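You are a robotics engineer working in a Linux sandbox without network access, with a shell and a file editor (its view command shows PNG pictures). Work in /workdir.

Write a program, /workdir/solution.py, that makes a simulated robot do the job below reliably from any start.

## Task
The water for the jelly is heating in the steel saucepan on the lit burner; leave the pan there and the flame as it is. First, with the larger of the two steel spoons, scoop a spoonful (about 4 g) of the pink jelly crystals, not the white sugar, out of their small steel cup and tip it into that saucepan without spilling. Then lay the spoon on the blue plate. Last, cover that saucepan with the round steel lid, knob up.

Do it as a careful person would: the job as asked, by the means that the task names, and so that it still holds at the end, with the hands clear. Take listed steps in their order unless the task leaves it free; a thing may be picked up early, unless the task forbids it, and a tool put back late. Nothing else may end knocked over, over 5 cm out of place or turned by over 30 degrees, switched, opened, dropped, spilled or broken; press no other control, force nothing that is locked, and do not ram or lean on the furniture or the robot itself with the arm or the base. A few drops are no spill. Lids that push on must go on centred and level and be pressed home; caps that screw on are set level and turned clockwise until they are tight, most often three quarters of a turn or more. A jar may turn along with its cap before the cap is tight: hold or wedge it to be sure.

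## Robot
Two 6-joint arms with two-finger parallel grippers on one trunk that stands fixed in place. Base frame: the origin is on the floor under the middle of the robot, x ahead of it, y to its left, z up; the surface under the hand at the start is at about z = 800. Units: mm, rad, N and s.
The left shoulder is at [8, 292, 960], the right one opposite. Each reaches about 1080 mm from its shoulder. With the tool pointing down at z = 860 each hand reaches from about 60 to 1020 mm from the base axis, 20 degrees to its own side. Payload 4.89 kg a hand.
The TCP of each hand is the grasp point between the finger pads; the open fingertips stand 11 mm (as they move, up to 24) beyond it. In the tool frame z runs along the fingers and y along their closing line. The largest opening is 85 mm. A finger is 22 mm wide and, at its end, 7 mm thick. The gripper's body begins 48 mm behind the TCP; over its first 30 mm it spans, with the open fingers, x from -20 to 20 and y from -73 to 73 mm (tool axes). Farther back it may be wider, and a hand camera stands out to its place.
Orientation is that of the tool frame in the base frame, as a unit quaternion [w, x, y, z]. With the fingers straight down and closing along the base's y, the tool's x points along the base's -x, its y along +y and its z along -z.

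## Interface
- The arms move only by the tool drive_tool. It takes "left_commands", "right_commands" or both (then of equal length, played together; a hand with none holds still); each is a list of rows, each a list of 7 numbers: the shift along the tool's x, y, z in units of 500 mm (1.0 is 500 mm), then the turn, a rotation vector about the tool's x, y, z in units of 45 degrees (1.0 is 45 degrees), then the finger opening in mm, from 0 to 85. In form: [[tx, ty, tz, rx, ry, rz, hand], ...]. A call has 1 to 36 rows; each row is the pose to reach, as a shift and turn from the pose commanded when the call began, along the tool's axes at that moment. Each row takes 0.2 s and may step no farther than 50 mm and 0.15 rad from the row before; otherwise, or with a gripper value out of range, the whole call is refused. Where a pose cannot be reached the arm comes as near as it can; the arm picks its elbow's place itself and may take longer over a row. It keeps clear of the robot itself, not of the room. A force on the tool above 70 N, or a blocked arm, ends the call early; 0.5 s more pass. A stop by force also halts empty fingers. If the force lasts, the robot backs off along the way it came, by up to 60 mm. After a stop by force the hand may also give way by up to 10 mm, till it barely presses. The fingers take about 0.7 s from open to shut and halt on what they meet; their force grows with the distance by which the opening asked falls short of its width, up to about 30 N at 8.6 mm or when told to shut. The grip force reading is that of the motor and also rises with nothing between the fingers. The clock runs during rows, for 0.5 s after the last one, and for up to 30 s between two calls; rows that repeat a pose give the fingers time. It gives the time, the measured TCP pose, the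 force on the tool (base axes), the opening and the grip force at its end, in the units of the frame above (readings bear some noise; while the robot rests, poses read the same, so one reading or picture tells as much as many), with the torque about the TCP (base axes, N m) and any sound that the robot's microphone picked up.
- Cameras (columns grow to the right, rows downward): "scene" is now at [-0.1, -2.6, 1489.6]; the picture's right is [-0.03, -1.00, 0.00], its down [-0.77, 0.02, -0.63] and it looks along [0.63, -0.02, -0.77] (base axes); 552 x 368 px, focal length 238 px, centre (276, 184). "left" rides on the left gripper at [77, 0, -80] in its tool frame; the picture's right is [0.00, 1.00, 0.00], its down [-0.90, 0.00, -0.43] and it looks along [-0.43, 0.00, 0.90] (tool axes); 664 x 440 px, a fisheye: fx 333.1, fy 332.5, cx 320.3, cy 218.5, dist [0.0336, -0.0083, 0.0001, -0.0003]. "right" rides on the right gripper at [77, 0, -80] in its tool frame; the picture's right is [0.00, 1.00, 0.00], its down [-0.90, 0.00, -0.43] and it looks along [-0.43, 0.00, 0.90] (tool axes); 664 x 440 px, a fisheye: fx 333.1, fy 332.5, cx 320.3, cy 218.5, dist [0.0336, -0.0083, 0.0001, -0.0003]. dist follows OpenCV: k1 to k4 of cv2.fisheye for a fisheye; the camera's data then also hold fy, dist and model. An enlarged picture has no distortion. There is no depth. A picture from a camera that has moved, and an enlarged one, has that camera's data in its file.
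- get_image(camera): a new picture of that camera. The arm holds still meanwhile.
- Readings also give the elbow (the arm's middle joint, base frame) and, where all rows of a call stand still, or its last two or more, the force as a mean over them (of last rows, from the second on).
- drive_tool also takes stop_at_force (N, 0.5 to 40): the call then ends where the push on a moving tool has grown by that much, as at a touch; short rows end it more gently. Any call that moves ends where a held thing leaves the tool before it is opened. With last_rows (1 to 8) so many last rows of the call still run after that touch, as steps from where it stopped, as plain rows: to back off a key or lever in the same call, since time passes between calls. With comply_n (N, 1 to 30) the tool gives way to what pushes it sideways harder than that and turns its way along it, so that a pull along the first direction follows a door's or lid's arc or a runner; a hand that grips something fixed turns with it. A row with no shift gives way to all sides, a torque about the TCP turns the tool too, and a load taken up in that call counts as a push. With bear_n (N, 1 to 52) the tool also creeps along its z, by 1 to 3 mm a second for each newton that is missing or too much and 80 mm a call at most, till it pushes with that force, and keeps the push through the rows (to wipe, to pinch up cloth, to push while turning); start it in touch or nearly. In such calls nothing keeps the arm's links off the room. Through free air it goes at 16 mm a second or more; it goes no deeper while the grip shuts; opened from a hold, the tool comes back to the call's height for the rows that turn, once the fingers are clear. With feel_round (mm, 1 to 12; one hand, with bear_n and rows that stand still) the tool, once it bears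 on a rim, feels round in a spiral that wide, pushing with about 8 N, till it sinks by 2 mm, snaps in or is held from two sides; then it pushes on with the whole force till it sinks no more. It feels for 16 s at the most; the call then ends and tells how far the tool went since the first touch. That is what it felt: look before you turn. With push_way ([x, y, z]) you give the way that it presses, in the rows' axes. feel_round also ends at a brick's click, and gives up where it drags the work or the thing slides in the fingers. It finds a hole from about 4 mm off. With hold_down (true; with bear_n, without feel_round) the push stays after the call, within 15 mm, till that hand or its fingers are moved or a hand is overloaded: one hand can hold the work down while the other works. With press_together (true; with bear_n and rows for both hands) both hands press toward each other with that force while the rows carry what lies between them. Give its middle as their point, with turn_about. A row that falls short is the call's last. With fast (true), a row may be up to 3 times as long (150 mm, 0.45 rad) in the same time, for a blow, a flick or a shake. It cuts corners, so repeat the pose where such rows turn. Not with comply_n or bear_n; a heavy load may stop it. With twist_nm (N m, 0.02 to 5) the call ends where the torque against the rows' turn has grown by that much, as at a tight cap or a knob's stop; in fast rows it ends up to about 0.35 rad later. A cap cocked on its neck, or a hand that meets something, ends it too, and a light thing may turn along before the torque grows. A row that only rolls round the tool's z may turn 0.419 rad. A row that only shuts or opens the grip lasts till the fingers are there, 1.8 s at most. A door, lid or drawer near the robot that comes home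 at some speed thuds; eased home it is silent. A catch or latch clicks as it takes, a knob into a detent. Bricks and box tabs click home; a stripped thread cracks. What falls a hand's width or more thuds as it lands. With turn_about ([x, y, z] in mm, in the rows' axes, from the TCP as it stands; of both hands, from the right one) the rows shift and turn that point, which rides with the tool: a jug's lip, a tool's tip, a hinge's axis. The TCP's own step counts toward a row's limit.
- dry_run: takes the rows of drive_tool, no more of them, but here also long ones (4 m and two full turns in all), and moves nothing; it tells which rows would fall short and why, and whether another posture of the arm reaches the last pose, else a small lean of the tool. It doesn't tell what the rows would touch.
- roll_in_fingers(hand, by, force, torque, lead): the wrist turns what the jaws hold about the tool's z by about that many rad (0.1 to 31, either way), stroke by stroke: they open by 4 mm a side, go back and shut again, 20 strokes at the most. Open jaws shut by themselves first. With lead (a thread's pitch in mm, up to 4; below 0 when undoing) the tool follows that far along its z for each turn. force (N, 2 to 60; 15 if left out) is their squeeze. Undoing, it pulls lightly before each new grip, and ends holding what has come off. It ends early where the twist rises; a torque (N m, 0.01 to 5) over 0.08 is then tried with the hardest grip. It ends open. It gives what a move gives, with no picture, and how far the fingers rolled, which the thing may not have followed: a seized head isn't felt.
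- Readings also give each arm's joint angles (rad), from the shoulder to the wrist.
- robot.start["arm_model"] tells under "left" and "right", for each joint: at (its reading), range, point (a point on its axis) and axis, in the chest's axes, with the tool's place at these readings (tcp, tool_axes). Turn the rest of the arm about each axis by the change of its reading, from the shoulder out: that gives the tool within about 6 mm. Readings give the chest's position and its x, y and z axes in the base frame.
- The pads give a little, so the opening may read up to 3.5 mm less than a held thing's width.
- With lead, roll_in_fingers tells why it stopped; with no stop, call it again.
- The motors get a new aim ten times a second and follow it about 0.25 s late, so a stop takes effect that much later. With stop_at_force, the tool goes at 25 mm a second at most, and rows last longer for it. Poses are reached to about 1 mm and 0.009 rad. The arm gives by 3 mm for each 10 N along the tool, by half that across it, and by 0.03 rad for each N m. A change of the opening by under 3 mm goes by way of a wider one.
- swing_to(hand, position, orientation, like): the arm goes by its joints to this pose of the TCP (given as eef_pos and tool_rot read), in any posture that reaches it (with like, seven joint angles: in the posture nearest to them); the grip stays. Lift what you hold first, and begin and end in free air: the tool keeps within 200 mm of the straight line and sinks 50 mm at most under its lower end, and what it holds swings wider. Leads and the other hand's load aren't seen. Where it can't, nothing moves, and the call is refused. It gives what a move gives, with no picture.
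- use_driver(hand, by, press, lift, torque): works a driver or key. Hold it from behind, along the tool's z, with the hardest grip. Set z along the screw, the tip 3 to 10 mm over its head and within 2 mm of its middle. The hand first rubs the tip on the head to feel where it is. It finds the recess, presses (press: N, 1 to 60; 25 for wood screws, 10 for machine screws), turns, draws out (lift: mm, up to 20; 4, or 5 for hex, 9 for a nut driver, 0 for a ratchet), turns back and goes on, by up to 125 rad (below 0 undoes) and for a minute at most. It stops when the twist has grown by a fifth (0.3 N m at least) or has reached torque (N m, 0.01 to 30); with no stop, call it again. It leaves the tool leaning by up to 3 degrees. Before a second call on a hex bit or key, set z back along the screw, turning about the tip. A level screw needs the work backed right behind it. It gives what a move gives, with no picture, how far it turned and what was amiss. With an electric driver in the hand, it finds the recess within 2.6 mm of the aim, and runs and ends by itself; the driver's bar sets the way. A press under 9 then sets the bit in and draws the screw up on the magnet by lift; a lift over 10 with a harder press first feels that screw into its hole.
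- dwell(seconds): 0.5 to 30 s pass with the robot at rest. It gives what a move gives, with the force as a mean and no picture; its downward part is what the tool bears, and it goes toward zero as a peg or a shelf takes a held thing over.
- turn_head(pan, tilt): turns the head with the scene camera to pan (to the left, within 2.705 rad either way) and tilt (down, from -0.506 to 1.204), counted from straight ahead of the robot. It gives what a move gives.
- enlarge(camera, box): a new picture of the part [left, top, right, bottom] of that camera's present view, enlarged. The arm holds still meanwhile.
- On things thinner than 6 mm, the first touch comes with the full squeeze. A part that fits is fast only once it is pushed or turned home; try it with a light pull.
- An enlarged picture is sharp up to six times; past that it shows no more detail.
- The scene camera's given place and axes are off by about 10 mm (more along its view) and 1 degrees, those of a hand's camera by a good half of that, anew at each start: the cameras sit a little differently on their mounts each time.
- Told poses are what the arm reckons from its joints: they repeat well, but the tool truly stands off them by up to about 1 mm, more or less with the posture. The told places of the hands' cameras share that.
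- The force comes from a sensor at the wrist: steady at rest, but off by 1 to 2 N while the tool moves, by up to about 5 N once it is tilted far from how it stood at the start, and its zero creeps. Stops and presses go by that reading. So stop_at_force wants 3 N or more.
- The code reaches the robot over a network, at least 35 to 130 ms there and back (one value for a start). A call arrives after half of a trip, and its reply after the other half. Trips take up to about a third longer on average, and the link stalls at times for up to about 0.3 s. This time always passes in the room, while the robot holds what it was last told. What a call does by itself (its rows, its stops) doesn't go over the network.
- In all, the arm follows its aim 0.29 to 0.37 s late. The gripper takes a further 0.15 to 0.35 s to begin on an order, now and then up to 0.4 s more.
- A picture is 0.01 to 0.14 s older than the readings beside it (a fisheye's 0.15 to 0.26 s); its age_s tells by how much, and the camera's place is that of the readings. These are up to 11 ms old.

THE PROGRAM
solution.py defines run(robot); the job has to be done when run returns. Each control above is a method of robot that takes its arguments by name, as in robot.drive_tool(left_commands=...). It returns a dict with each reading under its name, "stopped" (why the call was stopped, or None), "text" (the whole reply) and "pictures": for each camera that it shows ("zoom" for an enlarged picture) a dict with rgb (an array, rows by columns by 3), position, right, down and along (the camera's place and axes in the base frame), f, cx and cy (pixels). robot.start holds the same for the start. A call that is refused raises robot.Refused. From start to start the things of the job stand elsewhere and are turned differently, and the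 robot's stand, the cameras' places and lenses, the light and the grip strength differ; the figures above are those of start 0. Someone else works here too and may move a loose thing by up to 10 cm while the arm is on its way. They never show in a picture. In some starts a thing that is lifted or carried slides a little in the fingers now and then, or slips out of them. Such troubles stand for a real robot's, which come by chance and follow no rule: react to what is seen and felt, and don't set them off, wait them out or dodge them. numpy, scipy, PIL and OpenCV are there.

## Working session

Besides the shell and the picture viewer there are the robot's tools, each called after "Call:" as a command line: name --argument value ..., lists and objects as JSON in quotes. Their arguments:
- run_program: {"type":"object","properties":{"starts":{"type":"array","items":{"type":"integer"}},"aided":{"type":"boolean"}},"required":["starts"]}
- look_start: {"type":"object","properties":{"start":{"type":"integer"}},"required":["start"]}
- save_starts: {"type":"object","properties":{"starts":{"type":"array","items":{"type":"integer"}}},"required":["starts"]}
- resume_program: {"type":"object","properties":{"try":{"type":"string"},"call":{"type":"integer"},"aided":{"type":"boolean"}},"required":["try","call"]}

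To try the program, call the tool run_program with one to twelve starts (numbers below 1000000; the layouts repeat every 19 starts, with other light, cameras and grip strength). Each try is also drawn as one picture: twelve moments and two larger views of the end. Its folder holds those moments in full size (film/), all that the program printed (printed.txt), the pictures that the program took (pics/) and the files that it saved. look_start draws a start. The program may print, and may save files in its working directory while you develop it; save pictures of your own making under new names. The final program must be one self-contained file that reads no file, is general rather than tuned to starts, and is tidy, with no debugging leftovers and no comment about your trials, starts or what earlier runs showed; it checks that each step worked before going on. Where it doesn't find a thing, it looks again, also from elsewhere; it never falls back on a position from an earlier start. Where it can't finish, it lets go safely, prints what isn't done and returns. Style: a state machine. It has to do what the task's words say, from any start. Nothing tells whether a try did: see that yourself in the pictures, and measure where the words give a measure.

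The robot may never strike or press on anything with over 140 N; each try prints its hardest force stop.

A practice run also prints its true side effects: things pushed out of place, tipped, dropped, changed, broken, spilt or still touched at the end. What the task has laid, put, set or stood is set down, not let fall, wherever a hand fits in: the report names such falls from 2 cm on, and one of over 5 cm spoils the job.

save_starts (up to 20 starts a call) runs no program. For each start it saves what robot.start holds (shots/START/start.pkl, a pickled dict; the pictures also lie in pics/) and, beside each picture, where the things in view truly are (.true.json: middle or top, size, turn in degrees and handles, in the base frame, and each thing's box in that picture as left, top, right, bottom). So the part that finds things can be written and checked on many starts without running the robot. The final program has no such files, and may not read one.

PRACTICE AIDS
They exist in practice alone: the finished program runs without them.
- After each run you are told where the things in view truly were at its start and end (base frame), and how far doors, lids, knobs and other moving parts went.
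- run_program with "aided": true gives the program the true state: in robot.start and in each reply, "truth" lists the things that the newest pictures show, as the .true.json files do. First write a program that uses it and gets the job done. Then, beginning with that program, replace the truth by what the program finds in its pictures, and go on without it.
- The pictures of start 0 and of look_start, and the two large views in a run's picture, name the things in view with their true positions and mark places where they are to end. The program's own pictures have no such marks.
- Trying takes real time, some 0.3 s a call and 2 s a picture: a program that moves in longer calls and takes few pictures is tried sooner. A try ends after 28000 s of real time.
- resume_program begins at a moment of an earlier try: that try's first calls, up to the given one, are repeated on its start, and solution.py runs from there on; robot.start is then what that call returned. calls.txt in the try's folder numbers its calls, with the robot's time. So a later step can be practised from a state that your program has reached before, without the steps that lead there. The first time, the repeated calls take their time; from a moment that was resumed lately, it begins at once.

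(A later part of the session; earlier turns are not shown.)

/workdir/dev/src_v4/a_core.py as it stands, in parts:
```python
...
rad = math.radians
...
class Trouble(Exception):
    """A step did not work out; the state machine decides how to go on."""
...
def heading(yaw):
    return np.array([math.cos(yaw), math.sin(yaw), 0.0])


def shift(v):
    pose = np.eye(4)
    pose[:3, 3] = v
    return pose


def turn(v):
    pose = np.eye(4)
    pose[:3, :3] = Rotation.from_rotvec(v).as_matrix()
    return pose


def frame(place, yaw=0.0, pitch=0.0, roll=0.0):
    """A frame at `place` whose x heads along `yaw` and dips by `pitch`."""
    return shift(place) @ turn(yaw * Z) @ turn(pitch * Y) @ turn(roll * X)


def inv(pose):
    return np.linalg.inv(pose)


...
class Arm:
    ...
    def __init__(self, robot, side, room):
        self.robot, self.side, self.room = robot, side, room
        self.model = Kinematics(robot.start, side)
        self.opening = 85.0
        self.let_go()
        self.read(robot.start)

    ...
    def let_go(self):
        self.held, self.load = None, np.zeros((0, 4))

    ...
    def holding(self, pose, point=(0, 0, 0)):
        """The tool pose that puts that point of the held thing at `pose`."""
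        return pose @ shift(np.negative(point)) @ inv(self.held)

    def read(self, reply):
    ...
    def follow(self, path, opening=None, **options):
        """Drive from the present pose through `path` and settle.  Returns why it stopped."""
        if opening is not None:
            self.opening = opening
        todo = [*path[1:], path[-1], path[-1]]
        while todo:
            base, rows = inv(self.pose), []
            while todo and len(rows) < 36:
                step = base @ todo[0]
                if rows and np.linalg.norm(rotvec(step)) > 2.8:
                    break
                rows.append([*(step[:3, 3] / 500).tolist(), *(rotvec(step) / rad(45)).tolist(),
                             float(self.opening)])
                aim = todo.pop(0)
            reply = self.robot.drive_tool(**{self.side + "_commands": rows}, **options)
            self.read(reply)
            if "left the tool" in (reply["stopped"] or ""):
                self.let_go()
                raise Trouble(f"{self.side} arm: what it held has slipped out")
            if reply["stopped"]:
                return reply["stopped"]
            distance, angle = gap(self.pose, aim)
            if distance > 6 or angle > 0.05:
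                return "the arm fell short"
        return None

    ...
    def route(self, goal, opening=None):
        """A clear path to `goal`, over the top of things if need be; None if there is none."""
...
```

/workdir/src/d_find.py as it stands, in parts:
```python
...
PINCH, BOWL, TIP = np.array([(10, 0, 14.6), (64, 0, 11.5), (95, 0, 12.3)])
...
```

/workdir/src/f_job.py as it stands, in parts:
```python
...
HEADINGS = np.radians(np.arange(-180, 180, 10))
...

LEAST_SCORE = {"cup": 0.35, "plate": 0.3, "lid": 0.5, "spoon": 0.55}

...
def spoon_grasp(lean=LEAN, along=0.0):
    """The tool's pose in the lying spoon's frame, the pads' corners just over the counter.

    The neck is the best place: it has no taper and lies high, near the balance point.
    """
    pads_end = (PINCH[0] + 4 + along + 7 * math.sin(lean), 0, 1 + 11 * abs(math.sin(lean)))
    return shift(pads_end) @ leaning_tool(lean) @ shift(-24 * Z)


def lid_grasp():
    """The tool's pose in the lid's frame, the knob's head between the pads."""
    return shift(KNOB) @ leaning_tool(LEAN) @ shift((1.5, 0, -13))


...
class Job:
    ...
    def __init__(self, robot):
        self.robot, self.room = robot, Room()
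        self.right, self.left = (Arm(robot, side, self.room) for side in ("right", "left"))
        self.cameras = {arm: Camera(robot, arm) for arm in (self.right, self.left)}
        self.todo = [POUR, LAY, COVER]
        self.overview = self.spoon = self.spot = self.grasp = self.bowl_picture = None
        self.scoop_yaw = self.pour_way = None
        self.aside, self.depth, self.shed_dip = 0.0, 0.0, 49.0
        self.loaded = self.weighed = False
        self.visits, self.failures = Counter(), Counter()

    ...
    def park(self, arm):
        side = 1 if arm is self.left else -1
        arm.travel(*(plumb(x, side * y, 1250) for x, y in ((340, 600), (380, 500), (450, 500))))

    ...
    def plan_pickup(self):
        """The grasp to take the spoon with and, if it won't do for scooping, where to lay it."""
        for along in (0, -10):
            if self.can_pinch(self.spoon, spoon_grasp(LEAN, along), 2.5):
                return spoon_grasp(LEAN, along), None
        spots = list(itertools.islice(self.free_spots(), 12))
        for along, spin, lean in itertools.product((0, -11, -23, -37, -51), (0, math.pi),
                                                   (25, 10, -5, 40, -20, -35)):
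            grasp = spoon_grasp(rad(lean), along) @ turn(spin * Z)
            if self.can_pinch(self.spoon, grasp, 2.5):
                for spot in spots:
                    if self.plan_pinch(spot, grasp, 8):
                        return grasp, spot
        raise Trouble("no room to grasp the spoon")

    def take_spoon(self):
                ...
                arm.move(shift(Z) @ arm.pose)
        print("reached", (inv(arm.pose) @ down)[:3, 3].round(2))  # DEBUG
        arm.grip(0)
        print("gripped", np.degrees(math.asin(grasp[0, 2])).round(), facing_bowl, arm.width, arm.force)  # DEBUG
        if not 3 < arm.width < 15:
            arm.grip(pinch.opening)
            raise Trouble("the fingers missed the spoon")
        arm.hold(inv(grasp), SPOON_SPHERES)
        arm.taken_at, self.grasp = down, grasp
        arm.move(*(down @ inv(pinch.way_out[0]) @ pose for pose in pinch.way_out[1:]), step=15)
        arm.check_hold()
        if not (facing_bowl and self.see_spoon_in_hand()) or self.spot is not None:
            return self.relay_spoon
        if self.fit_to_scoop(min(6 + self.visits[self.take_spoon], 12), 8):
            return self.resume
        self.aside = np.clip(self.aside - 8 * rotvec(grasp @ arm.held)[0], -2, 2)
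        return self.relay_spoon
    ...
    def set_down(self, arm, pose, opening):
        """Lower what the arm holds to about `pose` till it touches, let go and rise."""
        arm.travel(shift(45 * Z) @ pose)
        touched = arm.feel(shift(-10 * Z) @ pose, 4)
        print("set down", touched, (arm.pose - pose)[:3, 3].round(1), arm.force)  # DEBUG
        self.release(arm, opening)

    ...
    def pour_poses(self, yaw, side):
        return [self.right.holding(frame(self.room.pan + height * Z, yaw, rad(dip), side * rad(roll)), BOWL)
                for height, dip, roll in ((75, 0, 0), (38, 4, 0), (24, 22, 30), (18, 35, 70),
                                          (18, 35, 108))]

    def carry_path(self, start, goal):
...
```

```bash
cd /workdir && sed -n 420,640p src/f_job.py
```

```text
        self.see_spoon_in_hand()
        self.loaded = True
        stopped = arm.follow(straight([arm.pose, *self.scoop_poses(yaw)], 4, 0.05), stop_at_force=12)
        if stopped:
            raise Trouble(f"the spoon caught in the cup: {stopped}")
        return self.shed

    def shed(self):
        """Tilt the spoon in the cup till the top of the heap rolls back; let the rest settle."""
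        arm, yaw = self.right, self.scoop_yaw
        arm.move(self.over_cup(yaw, 10, 42, self.shed_dip), step=8, angle=0.04)
        arm.move(*self.settle_poses(yaw), step=8, angle=0.08)
        return self.weigh

    def see_spoonful(self):
        self.see_spoon_in_hand()
        grams = spoonful(self.bowl_picture, self.right.pose @ self.right.held)
        print("spoonful", round(grams, 2), self.depth, round(self.shed_dip, 1))  # DEBUG
        return grams

    def weigh(self):
        """Judge the spoonful by eye; too much is shed, too little is scooped afresh."""
        excess = self.see_spoonful() - WANTED_GRAMS
        self.weighed = abs(excess) < min(0.5 + 0.1 * self.visits[self.weigh], 1.2)
        if self.weighed:
            return self.pour
        self.shed_dip += np.clip(1.2 * excess, -2, 2)
        if excess > 0:
            self.right.move(self.lowered_pose(self.scoop_yaw), step=12, angle=0.09)
            return self.shed
        self.depth = min(self.depth + 1, 3)
        return self.scoop

    def pour(self):
        """Carry the spoon level to the pan, turn it over low in the pan, and see it empty."""
        arm = self.right
        path = self.carry_path(arm.pose, self.pour_poses(*self.pour_way)[0])
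        if path is None:
            raise Trouble("no way from here to the pan")
        arm.run(path)
        self.room.pan = self.measure(self.cameras[arm], "pan", self.room.pan, 14)
        if self.see_spoonful() < WANTED_GRAMS / 2 and not self.failures[self.pour]:
            self.weighed = False
            raise Trouble("the crystals did not stay in the spoon")
        for _ in range(3):
            poses = self.pour_poses(*self.pour_way)
            arm.move(*poses[1:], step=10, angle=0.09)
            self.robot.dwell(seconds=0.5)
            arm.move(*poses[-2::-1])
            if self.see_spoonful() < 0.3:
                self.loaded = self.weighed = False
                self.todo.remove(POUR)
                return self.lay_spoon
        raise Trouble("crystals stay in the spoon")

    # ---- putting the spoon away

    def lay_spoon(self):
        """Lay the spoon across the plate's middle."""
        arm, camera = self.right, self.cameras[self.right]

        def laid(yaw):
            return arm.holding(frame(self.room.plate + 13 * Z, yaw, rad(2.5)))

        now = yaw_of(arm.pose @ arm.held)
        merit, yaw = max((arm.merit([shift(110 * Z) @ laid(yaw), laid(yaw)], ("plate", "counter"), 30)
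                          * (1 - 0.05 * abs(wrap(yaw - now))), yaw) for yaw in HEADINGS)
        if not merit:
            raise Trouble("no room to lay the spoon on the plate")
        arm.travel(shift(110 * Z) @ laid(yaw))
        self.measure_standing(camera, "plate", 26)
        self.see_spoon_in_hand()
        self.spoon = laid(yaw) @ arm.held
        self.set_down(arm, laid(yaw), 30)
        return self.check_spoon

    def check_spoon(self):
        """See the spoon lie on the plate."""
        camera = self.look(self.right, self.room.plate, 300)
        self.measure_standing(camera, "plate", 14)
        self.see_lying_spoon(14)
        if np.linalg.norm((self.spoon[:3, 3] - self.room.plate)[:2]) > 25:
            return self.take_spoon
        self.todo.remove(LAY)
        return self.resume

    # ---- the lid

    def take_lid(self):
        """Take the lid by its knob, with the hand leaning so that it reaches the pan."""
        arm, camera = self.left, self.cameras[self.left]

        def way(yaw):
            down = frame(self.room.lid, yaw) @ lid_grasp()
            return [shift(70 * Z) @ down, down]

        merit, yaw = max((arm.merit(way(yaw), ("lid", "counter"), 55) * (1 - 0.05 * abs(yaw + 0.5)), yaw)
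                         for yaw in HEADINGS)
        if not merit:
            raise Trouble("no room to grasp the lid")
        arm.travel(way(yaw)[0], opening=55)
        self.measure_standing(camera, "lid", 20)
        hover, down = way(yaw)
        arm.move(hover, shift(25 * Z) @ down)
        if arm.feel(down, 6):
            raise Trouble("something is in the fingers' way")
        arm.grip(0)
        print("gripped", np.degrees(yaw), arm.width, arm.force)  # DEBUG
        if not 22 < arm.width < 34:
            arm.grip(55)
            raise Trouble("the fingers missed the knob")
        arm.hold(inv(lid_grasp()), LID_SPHERES)
        arm.taken_at, self.room.lid = down, None
        arm.move(shift(10 * Z) @ down, shift(45 * Z) @ down, step=12)
        self.see_lid_in_hand()
        slid = lid_grasp() @ arm.held
        firm = np.linalg.norm(moved(slid, KNOB) - KNOB) < 4.5 and abs(rotvec(slid)[0]) < rad(7)
        return self.cover if firm else self.put_lid_back

    def see_lid_in_hand(self):
        """Measure how the lid hangs in the fingers, which keep its knob between them."""
        arm = self.left
        arm.check_hold()
        picture = self.cameras[arm].take()
        pose, share = fit_held_lid(picture, arm.pose @ arm.held)
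        held = inv(arm.pose) @ pose
        e = lid_grasp() @ held  # DEBUG
        print("lid in hand", (moved(e, KNOB) - KNOB).round(1), np.degrees(rotvec(e)).round(1), round(share, 2), arm.width)  # DEBUG
        keep("lid", picture, arm, pose)  # DEBUG
        if share < 0.55:
            raise Trouble("the lid is not in the fingers as it was")
        arm.hold(shift(-moved(held, KNOB)[1] * Y) @ held, LID_SPHERES)

    def put_lid_back(self):
        """Set the lid down where it was, to take it afresh."""
        spot = self.left.taken_at @ inv(lid_grasp())
        self.set_down(self.left, self.left.holding(spot), 46)
        self.room.lid = spot[:3, 3]
        return self.take_lid

    def cover(self):
        """Set the lid level on the pan's rim."""
        arm = self.left

        def seated(yaw):
            return arm.holding(frame(self.room.pan, yaw))

        merit, yaw = max((arm.merit([shift(55 * Z) @ seated(yaw), seated(yaw)], ("pan", "handle")), yaw)
                         for yaw in HEADINGS)
        print("cover", merit, np.degrees(yaw))  # DEBUG
        if not merit:
            raise Trouble("no room to set the lid on the pan")
        arm.travel(shift(55 * Z) @ seated(yaw))
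        for height in (16, 9):
            self.see_lid_in_hand()
            arm.move(shift(height * Z) @ seated(yaw), step=15)
        touched = arm.feel(shift(-12 * Z) @ seated(yaw), 4, step=2.0)
        print("lid down", touched, (arm.pose - seated(yaw))[:3, 3].round(1), arm.force)  # DEBUG
        self.release(arm, 46)
        self.room.lid = self.room.pan - LID_SEAT * Z
        return self.check_lid

    def check_lid(self):
        """See the lid lie level in the middle of the pan, or else take it again."""
        camera = self.look(self.left, self.room.pan, 300, (-22, -10, -35), 25)
        picture = camera.close_up(self.room.lid, LID_RADIUS + 30)
        pose, share = fit_seated_lid(picture, shift(self.room.lid))
        keep("seated", picture, self.left, pose)  # DEBUG
        print("seated", (pose[:3, 3] - self.room.pan).round(1), np.degrees(rotvec(pose)).round(1), round(share, 2))  # DEBUG
        if share < 0.5:
            self.room.lid = None
            raise Trouble("the lid is not on the pan")
        self.room.lid = pose[:3, 3]
        if np.linalg.norm((self.room.lid - self.room.pan)[:2]) > 5 or pose[2, 2] < math.cos(rad(5)):
            return self.take_lid
        self.todo.remove(COVER)
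        return self.resume

    # ---- when something goes wrong

    def recover(self):
        """See what the hands still hold, lift them clear, and take up the work again."""
        reply = self.robot.dwell(seconds=0.5)
        for arm in (self.right, self.left):
            arm.read(reply)
            if arm.width < 1:
                arm.grip(15)
                arm.let_go()
            if arm.clearance(arm.pose, slack=-1) < 30:
                arm.move(shift(50 * Z) @ arm.pose, step=15)
        if self.right.held is None:
            self.loaded = self.weighed = False
        if self.left.held is not None:
            return self.put_lid_back
        return self.pour if self.weighed else self.survey

    def give_up(self):
        """Put back what the hands hold and take them out of the way."""
        for arm in (self.right, self.left):
            if arm.held is not None:
                self.set_down(arm, arm.taken_at, arm.width + 16)
            self.park(arm)


def run(robot):
    Job(robot).work()
```

```bash
cd /workdir && cat src/b_camera.py src/c_rims.py src/e_load.py
```

```text
# ---------------------------------------------------------------- cameras

class Picture:
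    """A picture with its camera's pose (x right, y down, z along the view)."""

    def __init__(self, data, correction):
        self.data = data
        self.rgb = np.asarray(data["rgb"], np.float32)
        self.told = shift(data["position"])
        self.told[:3, :3] = unit([data["right"], data["down"], data["along"]]).T
        self.pose = self.told @ correction

    def lightness(self):
        return np.log(self.rgb.mean(-1) + 12)

    def blueness(self):
        red, green, blue = np.moveaxis(self.rgb, -1, 0)
        return 2 * (blue - np.maximum(red, green)) / (blue + 30)

    def pixels(self, points):
        """Where base-frame points show, as (column, row)."""
        data = self.data
        x, y, z = np.moveaxis(moved(inv(self.pose), points), -1, 0)
        if data.get("model") == "fisheye":
            off_axis = np.hypot(x, y) + 1e-9
            t = np.arctan2(off_axis, z)
            scale = t * np.polyval([*data["dist"][::-1], 1], t * t) / off_axis
        else:
            scale = 1 / np.maximum(z, 1e-3)
        return np.stack([data["cx"] + data["f"] * scale * x,
                         data["cy"] + data.get("fy", data["f"]) * scale * y], axis=-1)

    def sample(self, points, image=None):
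        """The image at a grid of points, and where the grid lies within the picture."""
        uv = (self.pixels(points) - 0.5).astype(np.float32)
        inside = ((uv >= 0) & (uv <= np.array(self.rgb.shape[1::-1]) - 1)).all(-1)
        return cv2.remap(self.rgb if image is None else image, uv[..., 0], uv[..., 1],
                         cv2.INTER_LINEAR, borderMode=cv2.BORDER_REPLICATE), inside

    def rays(self, points):
        """The directions to base-frame points in the camera's own axes."""
        return unit(moved(inv(self.pose), points))

    def grain(self, point):
        """The size of a pixel at that point, in mm."""
        return np.linalg.norm(point - self.pose[:3, 3]) / self.data["f"]


class Camera:
    """A hand's camera, with the correction of its mount."""

    def __init__(self, robot, arm):
        self.robot, self.arm = robot, arm
        self.correction, self.calibrated = np.eye(4), False
        self.lens = robot.start["pictures"][arm.side]
        self.mount = inv(arm.pose) @ Picture(self.lens, self.correction).told

    def take(self):
        reply = self.robot.get_image(camera=self.arm.side)
        return Picture(reply["pictures"][self.arm.side], self.correction)

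    def close_up(self, point, radius):
        """An enlarged picture of the ball with that radius round `point`."""
        view = Picture(self.lens, self.correction)
        view.pose = self.arm.pose @ self.mount @ self.correction
        half = max(56.0, radius / view.grain(point))
        size = np.array(view.rgb.shape[1::-1])
        middle = np.clip(view.pixels(point), 20, size - 20)
        box = [*np.maximum(middle - half, 0), *np.minimum(middle + half, size)]
        reply = self.robot.enlarge(camera=self.arm.side, box=[int(round(v)) for v in box])
        return Picture(reply["pictures"]["zoom"], self.correction)

    def see_fingers(self):
        """Rays to the roots of the fingers, which must be wide open."""
        picture = self.close_up(moved(self.arm.pose, (11, 0, -12)), 72)
        return finger_roots(picture, self.arm.pose)

    def aimed(self, target, distance, yaw, slant=0.0, above=0.0):
        """The tool pose from which the camera sees `target`, `above` the picture's middle.

        The picture's lower edge points along `yaw`; the view slants that way from plumb.
        """
        eye = frame(target, yaw, -slant) @ shift(distance * Z) @ turn(-above * Y)
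        return eye @ turn(math.pi * unit(X + Y)) @ inv(self.mount)


# ---------------------------------------------------------------- round things

def on_plane(eye, rays, height):
    """Where rays, given in the axes of a camera at `eye`, come down to `height`."""
    ways = rays @ eye[:3, :3].T
    return eye[:3, 3] + ways * ((height - eye[2, 3]) / ways[:, 2:])


def peak_places(profiles, allowed):
    """For each row, the place (to a fraction of a sample) and height of its allowed peak."""
    rows = np.arange(len(profiles))
    best = np.clip(np.where(allowed, profiles, -np.inf).argmax(1), 1, profiles.shape[1] - 2)
    before, here, after = (profiles[rows, best + k] for k in (-1, 0, 1))
    nudge = 0.5 * (after - before) / np.maximum(2 * here - before - after, 1e-6)
    return best + np.clip(nudge, -1, 1), here


def trace_rim(picture, image, centre, radius, reach, spread=3.0, line=False):
    """Find a level round edge, lighter within, up to `reach` from where it is expected.

    With `line` it is a light line instead.  Returns rays to points on it and the share of
    the round on which it shows.
    """
    angles = np.linspace(0, 2 * math.pi, 120, endpoint=False)
    ways = np.stack([np.cos(angles), np.sin(angles), 0 * angles], axis=1)
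    centre, grain = np.array(centre, float), picture.grain(centre)
    for reach, spread, step in ((reach, spread, max(reach / 14, 0.7)), (2.0, 1.5, 0.4)):
        pitch = step / 2
        radii = radius + np.arange(-reach * 1.5 - spread - 4, reach * 1.5 + spread + 4, pitch)
        strip, inside = picture.sample(centre + radii[None, :, None] * ways[:, None], image)
        blur = max(0.7 * step, 0.9 * grain, 1.3 * line)
        fall = cv2.GaussianBlur(strip, (0, 1), blur / pitch)
        for _ in range(1 + line):
            fall = np.gradient(fall, pitch, axis=1) * blur
        fall *= -2.5 * inside
        offsets = np.arange(-reach, reach + step / 2, step)
        dx, dy, dr = (v.reshape(-1, 1) for v in np.meshgrid(
            offsets, offsets, np.arange(-spread, spread + step / 2, step)))
        sideways = dx * ways[:, 1] - dy * ways[:, 0]
        curve = (dx * ways[:, 0] + dy * ways[:, 1]
                 + np.sqrt(np.maximum((radius + dr) ** 2 - sideways ** 2, 0)))
        index = np.clip(np.rint((curve - radii[0]) / pitch).astype(int), 0, len(radii) - 1)
        best = np.tanh(fall / 0.6)[np.arange(len(angles)), index].sum(1).argmax()
        places, strength = peak_places(fall, np.abs(radii - curve[best][:, None]) < 2 * step + 0.2)
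        points = centre + (radii[0] + places * pitch)[:, None] * ways
        centre, radius = centre + (dx[best, 0], dy[best, 0], 0), radius + dr[best, 0]
    shows = strength > 0.1
    return picture.rays(points[shows]), shows.mean()


def rim_misfits(eye, rays, centre, radius):
    return np.linalg.norm(on_plane(eye, rays, centre[2]) - centre, axis=1) - radius


def fit_rim(picture, rays, centre, radius):
    """The middle of the level circle that the rays meet, and their median misfit."""
    def misfits(p):
        return rim_misfits(picture.pose, rays, centre + (*p, 0), radius)

    best = least_squares(misfits, np.zeros(2), loss="soft_l1", f_scale=0.5).x
    return centre + (*best, 0), np.median(np.abs(misfits(best)))


# ---------------------------------------------------------------- calibration

FINGER_ROOTS = np.array([(11, -46.8, -26.2), (11, 46.8, -26.2)])


def finger_roots(picture, tool):
    """Rays to where the light strips on the sides of the wide open fingers begin."""
    y, z = np.meshgrid(np.arange(-18, 18, 0.1), np.arange(-22, 48, 0.1))
    found = []
    for root in FINGER_ROOTS:
        grid = moved(tool, root + np.stack([0 * y, y, z], axis=-1))
        layer = cv2.GaussianBlur(picture.sample(grid, picture.lightness())[0], (0, 0), 5)
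        along, aside = (slope / (np.abs(slope) + 0.02) for slope in np.gradient(layer))
        sides = cv2.blur(np.roll(aside, 26, 1) - np.roll(aside, -26, 1), (1, 220), anchor=(0, 0))
        found.append(grid.reshape(-1, 3)[(sides + cv2.blur(along, (35, 1)))[:440].argmax()])
    return picture.rays(np.array(found))


def fit_mount(mount, roots, sights, centre, radius):
    """Fit a camera's mount to its view of the fingers and to (picture, rays) views of one rim.

    Returns the rim's middle, the mount's correction and the worst view's median misfit.
    """
    def unpack(p):
        return centre + (*(50 * p[:2]), 0), shift(8 * p[2:5]) @ turn(0.01 * p[5:])

    def misfits(p):
        middle, correction = unpack(p)
        return [rim_misfits(picture.told @ correction, rays, middle, radius)
                for picture, rays in sights]

    def residuals(p):
        seen = moved(inv(mount @ unpack(p)[1]), FINGER_ROOTS)
        astray = (seen - roots * np.linalg.norm(seen, axis=1, keepdims=True))[:, :2]
        return np.concatenate([*misfits(p), np.tile((astray * (4, 1)).ravel(), 20), 0.5 * p])

    best = least_squares(residuals, np.zeros(8), loss="soft_l1", f_scale=0.5).x
    return (*unpack(best), max(np.median(np.abs(m)) for m in misfits(best)))


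# ---------------------------------------------------------------- the spoonful

def spoonful(picture, spoon):
    """The grams of crystals in the level spoon, from how much of the bowl's keel they cover.

    Crystals are pink and have sharp edges that run every way; their mirror images do not.
    """
    x, y = np.meshgrid(np.arange(40, 97, 0.2), np.arange(-12, 12, 0.2))
    colours = picture.sample(moved(spoon, np.stack([x, y, 0 * x + 8.5], axis=-1)))[0]
    light = np.log(colours.mean(-1) + 25)
    fine, coarse = (np.array(np.gradient(cv2.GaussianBlur(light, (0, 0), blur))) for blur in (0.8, 2.4))
    sharp = np.tanh(np.maximum(np.hypot(*fine) - np.hypot(*coarse), 0) / 0.2)
    way = 2 * np.arctan2(*fine)
    total, *aligned = (cv2.GaussianBlur(sharp * part, (0, 0), 7) for part in (1, np.cos(way), np.sin(way)))
    facets = total - np.hypot(*aligned)
    red, green, _ = np.moveaxis(cv2.GaussianBlur(colours, (0, 0), 5), -1, 0)
    keel = (np.abs(y) < np.minimum(8, 0.8 * (97 - x))) & (x > 44) & (x < 93)
    keel &= red - green > 0.02 * (red + 20)
    full = max(np.median(facets[(np.abs(y) < 8) & (np.abs(x - 63) < 7)]), 0.06)
    area = 0.04 * np.clip(5 * facets[keel] / full - 1.7, 0, 1).sum()
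    return 4.0 * (area / 536) ** 1.75
```

```bash
cd /workdir && cat src/d_find.py; cat dev/x_log.py; cat dev/dg.sh; cat dev/t_tr2.py
```

```text
# ---------------------------------------------------------------- outlines

# Along the lying spoon from its middle: place, half width and height of the upper edge.
SPOON_SHAPE = np.array([
    (-94, 1.5, 2.5), (-91, 5.0, 2.2), (-87, 6.1, 1.9), (-75, 6.1, 1.6), (-60, 5.8, 2.8),
    (-40, 5.1, 6.0), (-20, 4.1, 9.5), (0, 3.2, 13.0), (15, 2.6, 15.5), (26, 2.5, 16.5),
    (33, 3.3, 15.7), (36, 7.3, 14.3), (40, 12.0, 13.0), (45, 15.8, 12.2), (50, 18.1, 11.7),
    (56, 19.4, 11.5), (62, 19.7, 11.5), (68, 19.2, 11.5), (74, 17.8, 11.7), (80, 15.5, 11.9),
    (86, 12.3, 12.1), (91, 8.6, 12.4), (94, 5.0, 12.5), (95, 0.0, 12.5)])
KNOB, KNOB_RADIUS = np.array([0, 0, 29.0]), 15.0
PINCH, BOWL, TIP = np.array([(10, 0, 14.6), (64, 0, 11.5), (95, 0, 12.3)])


def spoon_outline(first=-95.0, last=95.0):
    """Points on the spoon's edge between two places along it, and the edge's way there."""
    length = np.r_[0, np.cumsum(np.linalg.norm(np.diff(SPOON_SHAPE, axis=0), axis=1))]
    marks = np.arange(0.5, length[-1], 2.0)
    side = np.stack([np.interp(marks, length, column) for column in SPOON_SHAPE.T], axis=1)
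    side = side[(side[:, 0] >= first) & (side[:, 0] <= last)]
    ways = unit(np.gradient(side, axis=0))
    return np.vstack([side, side * (1, -1, 1)]), np.vstack([ways, ways * (1, -1, 1)])


def lid_outline(span):
    """The same for the lid's knob and its rim, up to `span` degrees to each side."""
    rim, knob = np.radians(np.r_[-span:span:3]), np.radians(np.r_[-50:51:10, 130:231:10])
    points = [LID_RADIUS * heading(a) + LID_EDGE * Z for a in rim]
    points += [KNOB + KNOB_RADIUS * heading(a) for a in knob]
    return np.array(points), np.array([heading(a + math.pi / 2) for a in np.r_[rim, knob]])


def sharp_edges(picture):
    """Edges as vectors: size 1 if sharp, angle twice the gradient's.

    What steel mirrors is blurred, so those edges count for little.
    """
    colours = np.log(picture.rgb + 25)

    def squared_slopes(blur):
        down, right = np.gradient(cv2.GaussianBlur(colours, (0, 0), blur), axis=(0, 1))
        return ((right + 1j * down) ** 2).mean(-1)

    fine, coarse = squared_slopes(1.0), squared_slopes(3.0)
    excess = np.sqrt(np.abs(fine)) - np.sqrt(np.abs(coarse))
    edges = fine / (np.abs(fine) + 1e-9) * np.tanh(np.maximum(excess, 0) / 0.02)
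    return np.dstack([edges.real, edges.imag]).astype(np.float32)


def fit_outline(picture, outline, pose, pivot, shifts, turns, inertia=0.0):
    """Fit the outline of a thing that may be off `pose` by these shifts and turns (degrees).

    `inertia` favours the fit that moves it least.  Returns the pose and the share of the
    outline on which an edge shows.
    """
    points, ways = outline[0] - pivot, outline[1]
    pose = pose @ shift(pivot)
    edges, grain = sharp_edges(picture), picture.grain(moved(pose, points.mean(0)))
    swings = np.cross(np.eye(3)[:, None], points)
    levers = np.r_[1, 1, 1, np.sqrt((swings ** 2).sum(-1).mean(-1))]
    reach, gone, step = np.r_[shifts, np.radians(turns)] * levers, np.zeros(6), 1.0
    while np.prod(2 * np.ceil(reach / step) + 1) > 50000:
        step *= 1.1
    while True:
        axes = [np.linspace(-r, r, 2 * math.ceil(r / step - 1e-6) + 1) for r in reach]
        trials = np.stack(np.meshgrid(*axes), axis=-1).reshape(-1, 6) / levers
        along = (picture.pixels(moved(pose, points + ways))
                 - picture.pixels(moved(pose, points))) @ (1, 1j)
        across = -(along / np.abs(along)) ** 2
        blur = max(0.6 * step / grain, 0.8)
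        soft = cv2.GaussianBlur(edges, (0, 0), blur) * math.hypot(1, blur)
        found = []
        for some in np.array_split(trials, len(trials) // 1000 + 1):
            turned = points @ Rotation.from_rotvec(some[:, 3:]).as_matrix().transpose(0, 2, 1)
            found.append(picture.sample(moved(pose, turned + some[:, None, :3]), soft)[0])
        found = np.concatenate(found)
        agree = np.minimum(found[..., 0] * across.real + found[..., 1] * across.imag, 1)
        best = (agree.mean(1) - inertia * np.linalg.norm((gone + trials) * levers, axis=1)).argmax()
        pose, gone = pose @ shift(trials[best, :3]) @ turn(trials[best, 3:]), gone + trials[best]
        if step < 0.4:
            return pose @ shift(-pivot), (agree[best] > 0.25).mean()
        step /= 2
        reach = np.minimum(reach, step * int(20000 ** (1 / np.count_nonzero(reach)) / 2))


def fit_lying_spoon(picture, pose, reach, outline):
    """The spoon, lying within `reach` of `pose`.  If it lies askew, the pose it has upright."""
    upright, share = fit_outline(picture, outline, pose, 0 * Z, (reach, reach, 0),
                                 (0, 0, 0.45 * reach + 1.3))
    askew, askew_share = fit_outline(picture, outline, upright, 0 * Z, (2, 4, 0), (19, 0, 2))
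    offset = inv(upright) @ askew
    print("lying roll", np.degrees(rotvec(offset)[0]).round(), round(share, 2), round(askew_share, 2), end=" ")  # DEBUG
    if abs(rotvec(offset)[0]) > rad(7) and askew_share > share + 0.05:
        return upright @ frame(offset[:3, 3] * (1, 1, 0), yaw_of(offset)), askew_share
    return upright, share


def fit_held_spoon(picture, pose):
    """The spoon, which may have slid or turned from `pose` in the fingers."""
    return fit_outline(picture, spoon_outline(29), pose, PINCH, (14, 0, 7), (11, 15, 3), 0.008)


def fit_held_lid(picture, pose):
    """The lid, which may have slid or swung from `pose` in the fingers."""
    return fit_outline(picture, lid_outline(96), pose, KNOB, (10, 1.5, 11), (22, 18, 0))


def fit_seated_lid(picture, pose):
    """The lid on the pan, where it may lie off `pose` or askew."""
    return fit_outline(picture, lid_outline(180), pose, 0 * Z, (16, 16, 0), (12, 12, 0))


# ---------------------------------------------------------------- searching the counter

class Overview:
    """A picture laid out as a map of the room; every finder gives (score, where)."""

    CELL = 2.0

    def __init__(self, picture, low, high):
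        self.picture = picture
        xs, ys = (np.arange(a, b, self.CELL) for a, b in zip(low, high))
        self.grid = np.stack(np.broadcast_arrays(xs[None, :], ys[:, None], 0.0), axis=-1)
        self.light = picture.lightness()

    def layer(self, image, height):
        shrink = self.CELL / self.picture.grain(self.grid.mean((0, 1)) + height * Z)
        if shrink > 1.5:
            image = cv2.GaussianBlur(image, (0, 0), 0.4 * shrink)
        return self.picture.sample(self.grid + height * Z, image)

    def kernel_axes(self, reach):
        span = np.arange(-math.ceil(reach / self.CELL), math.ceil(reach / self.CELL) + 1)
        return np.meshgrid(span * self.CELL, span * self.CELL)

    @staticmethod
    def mean_under(layer, weights, total=None):
        weights = (weights / (np.sum(weights) if total is None else total)).astype(np.float32)
        return cv2.filter2D(layer.astype(np.float32), -1, weights, borderType=cv2.BORDER_CONSTANT)

    def disc(self, image, height, radius, hole=-1.0):
        distance = np.hypot(*self.kernel_axes(radius))
        layer, inside = self.layer(image, height)
        return self.mean_under(layer * inside, (distance <= radius) & (distance > hole))

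    def ring(self, image, height, radius, line=False):
        """How far round each place an edge, lighter within (or a light line), runs."""
        layer, inside = self.layer(image, height)
        slope_y, slope_x = np.gradient(cv2.GaussianBlur(layer, (0, 0), 0.9))
        x, y = self.kernel_axes(radius + 6)
        angle, band = np.arctan2(y, x), np.exp(-0.5 * ((np.hypot(x, y) - radius) / 1.8) ** 2)
        if line:
            along = np.gradient(slope_x, axis=1), np.gradient(slope_y, axis=0)
            field = 2 * (along[0] - along[1] + 2j * np.gradient(slope_x, axis=0))
            field, angle = field * (along[0] + along[1] < 0), 2 * angle
        else:
            field = slope_x + 1j * slope_y
        field = -field / (np.abs(field) + 0.05) * inside
        return (self.mean_under(field.real, band * np.cos(angle), band.sum())
                + self.mean_under(field.imag, band * np.sin(angle), band.sum())).clip(0)

    def best(self, scores, height):
        row, column = np.unravel_index(scores.argmax(), scores.shape)
        return float(scores[row, column]), self.grid[row, column] + height * Z

    def at(self, layer, points):
        cells = np.rint((points - self.grid[0, 0])[:, 1::-1] / self.CELL).astype(int)
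        return layer[tuple(np.clip(cells, 0, np.array(layer.shape) - 1).T)]

    def clutter(self):
        """Where an edge shows within a finger's width, or nothing shows at all."""
        layer, inside = self.layer(self.light, COUNTER)
        edges = np.hypot(*np.gradient(cv2.GaussianBlur(layer, (0, 0), 1.5))) > 0.06
        return self.mean_under(edges | ~inside, np.hypot(*self.kernel_axes(24)) < 24) > 0.03

    def plate(self):
        blue, height = self.picture.blueness(), COUNTER + PLATE_HEIGHT
        filled = self.disc((blue > 0.4).astype(np.float32), height, PLATE_RADIUS - 12)
        return self.best(self.ring(blue, height, PLATE_RADIUS) * filled, COUNTER)

    def cup(self):
        red, green, blue = np.moveaxis(cv2.GaussianBlur(self.picture.rgb, (0, 0), 1.0), -1, 0)
        pink = np.clip(((red - green) / (red + 20) - 0.03) / 0.1, 0, 1) * (blue > 0.8 * green)
        filled = self.disc(pink, COUNTER + 28, 24)
        return self.best(self.ring(self.light, COUNTER + CUP_HEIGHT, CUP_RADIUS) * filled, COUNTER)

    def lid(self, base=COUNTER):
        top = base + LID_HEIGHT - 3
        knob = self.disc(self.light, top, 40, 24) - self.disc(self.light, top, 11)
        rim = self.ring(self.light, base + LID_EDGE, LID_RADIUS)
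        return self.best(rim * np.clip(0.3 + knob / 0.4, 0, 1), base)

    def pan(self):
        blue = self.picture.blueness()
        bright = self.picture.rgb[..., 2] > 90
        tongues = cv2.morphologyEx(((blue > 0.55) & bright).astype(np.float32), cv2.MORPH_TOPHAT,
                                   np.ones((15, 15), np.uint8))
        flame = self.disc(tongues, PAN_RIM - 82, 95, 40)
        rim = self.ring(self.light, PAN_RIM, PAN_RADIUS, line=True)
        return self.best(rim * np.clip(flame / 0.04, 0, 1), PAN_RIM)

    def spoon(self, base=COUNTER):
        """Every part of the spoon must be lighter than what lies on both sides of it."""
        layer, inside = self.layer(self.light, base + 10)
        x, y = self.kernel_axes(104)
        found = (0.0, None)
        for yaw in np.radians(np.arange(0, 360, 4.0)):
            along, aside = x * math.cos(yaw) + y * math.sin(yaw), y * math.cos(yaw) - x * math.sin(yaw)
            half = np.interp(along, SPOON_SHAPE[:, 0], SPOON_SHAPE[:, 1])
            contrasts = []
            for first, last in ((-92, -50), (-50, -10), (-10, 28), (40, 92)):
                part = (along > first) & (along <= last)
                core = part & (np.abs(aside) <= np.maximum(half - 1, 2))
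                flanks = [part & (s * aside > half + 3) & (s * aside < half + 9) for s in (-1, 1)]
                contrasts.append(np.minimum(*[self.mean_under(
                    layer, core / core.sum() - flank / flank.sum(), 1.0) for flank in flanks]))
            contrasts = np.tanh(np.array(contrasts) / 0.8)
            score, place = self.best((contrasts.min(0) + contrasts.mean(0)) / 2 * inside, base)
            if score > found[0]:
                found = (score, frame(place, yaw))
        return found


import builtins, pickle
KEPT = []
def keep(tag, picture, arm, pose=None):
    KEPT.append(dict(picture.data, tag=tag, corr=inv(picture.told) @ picture.pose, tool=arm.pose, spoon=pose, state=STATE[0]))
    pickle.dump(KEPT, open('kept.pkl', 'wb'))
STATE = ['']
def print(*a, **k):
    text = ' '.join(str(v) for v in a)
    if text.startswith('['): STATE[0] = text
    with open('log.txt', 'a') as f: f.write(text + k.get('end', '\n'))
    if (': ' in text and not text.startswith('{')) or text == 'Done.': builtins.print(text)
#!/bin/bash
# digest of logs: dg.sh RUN [width]
for d in /workdir/runs/$1*; do echo "== $(basename $d)"; grep -o -E "\[(relay_spoon|shed|put_lid_back|give_up)\]|(lid )?in hand \[.*|[a-z_]+: (right|left|the|no|some|crys).*|gripped.*|spoon \[.*|spoonful.*|seated.*|lid down.*|touched.*" $d/log.txt | tr -s ' ' | sed 's/\[ /[/g; s/ \]/]/g; s/\. / /g; s/\.\]/]/g; s/lid in hand/LH/; s/in hand/H/; s/right arm: //; s/^gripped \([-0-9]*\)[.0-9]* \([A-Za-z]* \)\?\([0-9.]*\).*/G(\1 \2\3)/; s/^spoon \[ *\([0-9]*\)[.0-9]* *\([-0-9]*\)[.0-9]* .*\] \([-0-9]*\).*/S(\1,\2,\3)/; s/spoonful/=/; s/what it held has slipped out/SLIP/; s/^H \[\([-0-9]*\)[^]]*\] \(\[[^]]*\]\) [0-9.]* /H\1\2/' | grep -E "${3:-.}" | uniq | paste -sd'|' | cut -c1-${2:-1500}; done
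from t_mc import *
FAM={'roll':[((0,75,0,0),(0,38,4,0),(0,24,22,30),(0,18,35,70),(0,18,35,108)),BOWL],
'tip':[((25,70,0,0),(18,28,12,0),(5,10,45,0),(0,4,80,0)),TIP],
'mix':[((25,70,0,0),(18,28,12,0),(5,10,42,25),(0,6,62,65)),TIP],
'mix2':[((25,70,0,0),(18,28,12,0),(8,12,35,35),(8,8,48,85)),TIP]}
for px,py in ((915,0),(915,50),(865,0),(815,-50),(815,50)):
  j=job_for(1); fake(j,1); a=j.right; a.opening=0; j.room.pan=np.array([px,py,991.5])
  for name,(P,pt) in FAM.items():
    out=[]
    for roll,pitch in ((0,0),(8,0),(-8,0),(0,15)):
      a.hold(inv(spoon_grasp(LEAN,-10))@frame(PINCH,0,rad(pitch),rad(roll))@shift(-PINCH),SPOON_SPHERES)
      po=[(a.merit([a.holding(frame(j.room.pan+h*Z+ah*heading(y),y,rad(d),sd*rad(r)),pt) for ah,h,d,r in P],("pan",)),y,sd) for y in HEADINGS for sd in ((1,-1) if name!='tip' else (1,))]
      out.append(' '.join(f'{np.degrees(y):.0f}{"+-"[sd<0]}' for m,y,sd in po if m>1.2) if roll==pitch==0 else str(sum(m>1.2 for m,_,_ in po)))
    print(px,py,name,' | '.join(out))
```

```bash
cd /workdir && python3 - <<'EOF'
import re
p='src/f_job.py'; s=open(p).read()
s=s.replace('''LEAST_SCORE = {''','''# The pour: the same over the pan's middle and rim, and the spoon's roll.
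TIPPING = ((25, 70, 0, 0), (18, 28, 12, 0), (8, 12, 35, 35), (8, 8, 48, 85))

LEAST_SCORE = {''')
s=s.replace('''        return [self.right.holding(frame(self.room.pan + height * Z, yaw, rad(dip), side * rad(roll)), BOWL)
                for height, dip, roll in ((75, 0, 0), (38, 4, 0), (24, 22, 30), (18, 35, 70),
                                          (18, 35, 108))]
''','''        return [self.right.holding(frame(self.room.pan + ahead * heading(yaw) + height * Z,
                                         yaw, rad(dip), side * rad(roll)), TIP)
                for ahead, height, dip, roll in TIPPING]
''')
s=s.replace('''    """The tool's pose in the lying spoon's frame, the pads' corners just over the counter.

    The neck is the best place: it has no taper and lies high, near the balance point.
    """
''','''    """The tool's pose in the lying spoon's frame, the pads' corners just over the counter.

    Just behind the neck is the best place: it tapers little and lies high, near the balance point.
    """
''')
s=s.replace("for along in (0, -10):","for along in (0, 10, -12):")
s=s.replace("itertools.product((0, -11, -23, -37, -51), (0, math.pi),","itertools.product((0, 10, -12, -27, -41), (0, math.pi),")
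s=s.replace("self.aside, self.depth, self.shed_dip = 0.0, 0.0, 49.0","self.aside, self.depth, self.shed_dip = 0.0, 0.0, 47.5")
s=s.replace('''        for arm in (self.right, self.left):
            if arm.held is not None:
                self.set_down(arm, arm.taken_at, arm.width + 16)
            self.park(arm)
''','''        for arm in (self.right, self.left):
            if arm.held is not None:
                spots = [spot @ turn(spin * Z) for spot in (arm.came_from, shift(self.room.plate + 15 * Z))
                         for spin in sorted(HEADINGS, key=abs)]
                clear = (pose for pose in map(arm.holding, spots)
                         if arm.route(shift(45 * Z) @ pose) is not None)
                self.set_down(arm, next(clear, arm.holding(arm.came_from)), arm.width + 16)
        for arm in (self.right, self.left):
            self.park(arm)
''')
s=s.replace("arm.taken_at, self.grasp = down, grasp","arm.came_from, self.grasp = self.spoon, grasp")
s=s.replace("arm.taken_at, self.room.lid = down, None","arm.came_from, self.room.lid = frame(self.room.lid, yaw), None")
s=s.replace("spot = self.left.taken_at @ inv(lid_grasp())","spot = self.left.came_from")
open(p,'w').write(s)
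p='src/d_find.py'; s=open(p).read()
s=s.replace("np.array([(10, 0, 14.6), (64","np.array([(0, 0, 13.0), (64")
open(p,'w').write(s)
p='src/a_core.py'; s=open(p).read()
s=s.replace('''        self.opening = 85.0
        self.let_go()''','''        self.opening, self.came_from = 85.0, None
        self.let_go()''')
s=s.replace('''raise Trouble(f"{self.side} arm: what it held has slipped out")''','''raise Trouble("what was held has slipped out")''')
open(p,'w').write(s)
EOF
sed -i 's/what it held has slipped out/what was held has slipped out/; s/(right|left|the|no|some|crys)/(right|left|the|no|some|crys|what)/' dev/dg.sh
grep -n "taken_at" src/*.py; dev/build.sh dev/x_log.py; cat dev/t_mc.py; cat dev/t_tr.py
```

```text
1476 solution.py
from t_plan import *
import builtins
def fake(j,s):
    for arm in (j.right,j.left):
        def follow(path,opening=None,arm=arm,**k):
            if opening is not None: arm.opening=opening
            arm.pose=path[-1]; arm.rows=getattr(arm,'rows',0)+len(path)
        arm.follow=follow
    j.room.arms['left']=j.left.body(j.left.model.joints(plumb(340,600,1250)),hand_spheres(85))[0]
    class O:
        def clutter(self): return None
        def at(self,l,p): return np.zeros(len(p),bool)
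    j.overview=O()
    if s in STARTS:
        o=Overview(Picture(views(s)['survey_r'],np.eye(4)),(230,-720),(840,400)); c=o.clutter()
        old=moved(j.spoon,SPOON_SPHERES[:,:3]); c&=rod_distance(o.grid+810*Z,old[0],old[-1])>55
        o.clutter=lambda: c; j.overview=o
def trial(s,rng,mover):
    j=job_for(s); fake(j,s); a=j.right; j.room.pan+=(*rng.normal(0,2,2),0)
    if mover:
        while True:
            d=rng.uniform(30,100)*heading(rng.uniform(0,6.3)); p=frame(j.spoon[:3,3]+d,yaw_of(j.spoon)+rng.uniform(-.5,.5))
            pts=carried(SPOON_SPHERES,p)
            if (j.room.distance(pts[:,:3],('counter',))-pts[:,3]).min()>8 and p[0,3]>j.room.pan[0]-440: j.spoon=p; break
    else: j.spoon=j.spoon@frame((*rng.normal(0,1,2),0),rng.normal(0,.01))
    a.pose=plumb(480,-160,1260); stage='look'; note=''; start=(j.spoon[:2,3].round(),round(np.degrees(yaw_of(j.spoon))))
    try:
        for n in range(3):
            j.look(a,moved(j.spoon,PINCH),300); stage=f'plan{n}'
            t=time.time(); grasp,spot=j.plan_pickup(); p=j.plan_pinch(j.spoon,grasp); a.travel(p.way_out[-1],opening=p.opening)
            a.hold(inv(grasp),SPOON_SPHERES); a.opening=0; a.pose=p.way_out[-1]
            if spot is None: break
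            stage='relay'; a.rows=0; a.travel(shift(45*Z)@a.holding(spot)); e=inv(j.spoon)@spot
            note+=f" relay(l{np.degrees(math.asin(grasp[0,2])):.0f}{'F'*int(grasp[0,0]<0)} d{np.linalg.norm(e[:3,3]):.0f} a{np.degrees(yaw_of(e)):.0f} r{a.rows} {time.time()-t:.0f}s)"
            a.let_go(); a.opening=24; a.pose=shift(15*Z)@a.pose; j.spoon=spot@frame((*rng.normal(0,1.5,2),0),rng.normal(0,.015)); stage='look2'
        else: raise Trouble('loop')
        return True,note,start
    except Trouble as e: return False,f'FAIL {stage} {e}'+note,start
if __name__=='__main__':
    rng=np.random.default_rng(int(sys.argv[1])); n=ok=rel=0
    for s in range(19):
        for k in range(int(sys.argv[2])):
            good,note,start=trial(s,rng,k>0); n+=1; ok+=good; rel+=bool(note)
            if not good or (note and len(sys.argv)>3): print(s,k,*start,note,flush=True)
    print(ok,n,rel)
from t_mc import *
for along in (0,-10,-23):
  out=[]
  for s in range(19):
    j=job_for(s); fake(j,s); a=j.right; a.opening=0; a.hold(inv(spoon_grasp(LEAN,along)),SPOON_SPHERES)
    sc=[(a.merit([j.waiting_pose(y),j.lowered_pose(y),*j.scoop_poses(y),*j.settle_poses(y)],("cup","counter")),y) for y in HEADINGS]
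    po=[(a.merit(j.pour_poses(y,sd),("pan",)),y,sd) for y in HEADINGS for sd in (1,-1)]
    try: y,(p,sd)=j.plan_transfer(); r=f'{np.degrees(y):.0f}>{np.degrees(p):.0f}{"+-"[sd<0]}'
    except Trouble: r='FAIL'
    out.append(f"{s}:{j.room.pan[0]:.0f} {sum(m>0 for m,_ in sc)}/{sum(m[0]>0 for m in po)} {max(po)[0]:.1f} {r}")
  print(along,' | '.join(out))
```

```bash
cd /workdir/dev && sed -i 's/for along in (0,-10,-23):/for along in (0,10,-12):/' t_tr.py && (timeout 550 python3 t_tr.py > /tmp/tr.txt 2>&1 &) ; cd /workdir/dev && timeout 560 python3 t_mc.py 1 8 2>&1 | tail -12; cat /tmp/tr.txt
```

```text
7 1 [570.  78.] 171 FAIL plan0 no room to grasp the spoon
14 2 [640.  21.] 89 FAIL plan0 no room to grasp the spoon
150 152 27
```

```bash
sleep 60; cat /tmp/tr.txt; pgrep -af t_tr
```

```text
0 0:866 17/13 2.0 90>90- | 1:916 5/10 2.0 0>-20+ | 2:866 17/13 2.0 90>90- | 3:816 10/15 2.0 90>90- | 4:866 13/11 2.0 80>80- | 5:866 11/13 2.0 0>-20+ | 6:916 12/10 2.0 80>70- | 7:866 9/11 2.0 80>80- | 8:866 8/11 2.0 80>80- | 9:816 15/15 2.0 -20>-20+ | 10:816 9/15 2.0 90>90- | 11:816 12/13 2.0 100>100- | 12:866 16/13 2.0 90>90- | 13:866 14/11 2.0 80>80- | 14:866 12/13 2.0 90>90- | 15:866 13/13 2.0 90>90- | 16:816 7/13 2.0 100>100- | 17:866 11/11 2.0 80>80- | 18:866 8/13 2.0 90>90-
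10 0:866 19/13 2.0 90>90- | 1:916 5/10 2.0 0>-20+ | 2:866 17/13 2.0 90>90- | 3:816 11/15 2.0 90>90- | 4:866 12/11 2.0 80>80- | 5:866 9/13 2.0 0>-20+ | 6:916 13/10 2.0 70>70- | 7:866 10/11 2.0 80>80- | 8:866 8/11 2.0 80>80- | 9:816 16/16 2.0 80>80- | 10:816 10/16 2.0 90>90- | 11:816 11/13 2.0 100>100- | 12:866 16/13 2.0 90>90- | 13:866 13/11 2.0 80>80- | 14:866 13/13 2.0 90>90- | 15:866 14/13 2.0 90>90- | 16:816 6/13 2.0 100>100- | 17:866 13/11 2.0 80>80- | 18:866 8/13 2.0 90>90-
-12 0:866 15/13 2.0 90>90- | 1:916 7/10 2.0 0>-20+ | 2:866 17/13 2.0 90>90- | 3:816 10/15 2.0 90>90- | 4:866 12/11 2.0 80>80- | 5:866 11/13 2.0 60>60- | 6:916 11/10 2.0 80>70- | 7:866 8/11 2.0 80>80- | 8:866 7/11 2.0 80>80- | 9:816 13/14 2.0 80>80- | 10:816 9/14 2.0 90>90- | 11:816 10/13 2.0 100>100- | 12:866 15/13 2.0 90>90- | 13:866 14/11 2.0 80>80- | 14:866 11/13 2.0 90>90- | 15:866 11/13 2.0 90>90- | 16:816 7/13 2.0 100>100- | 17:866 10/11 2.0 80>80- | 18:866 8/13 2.0 90>90-
```

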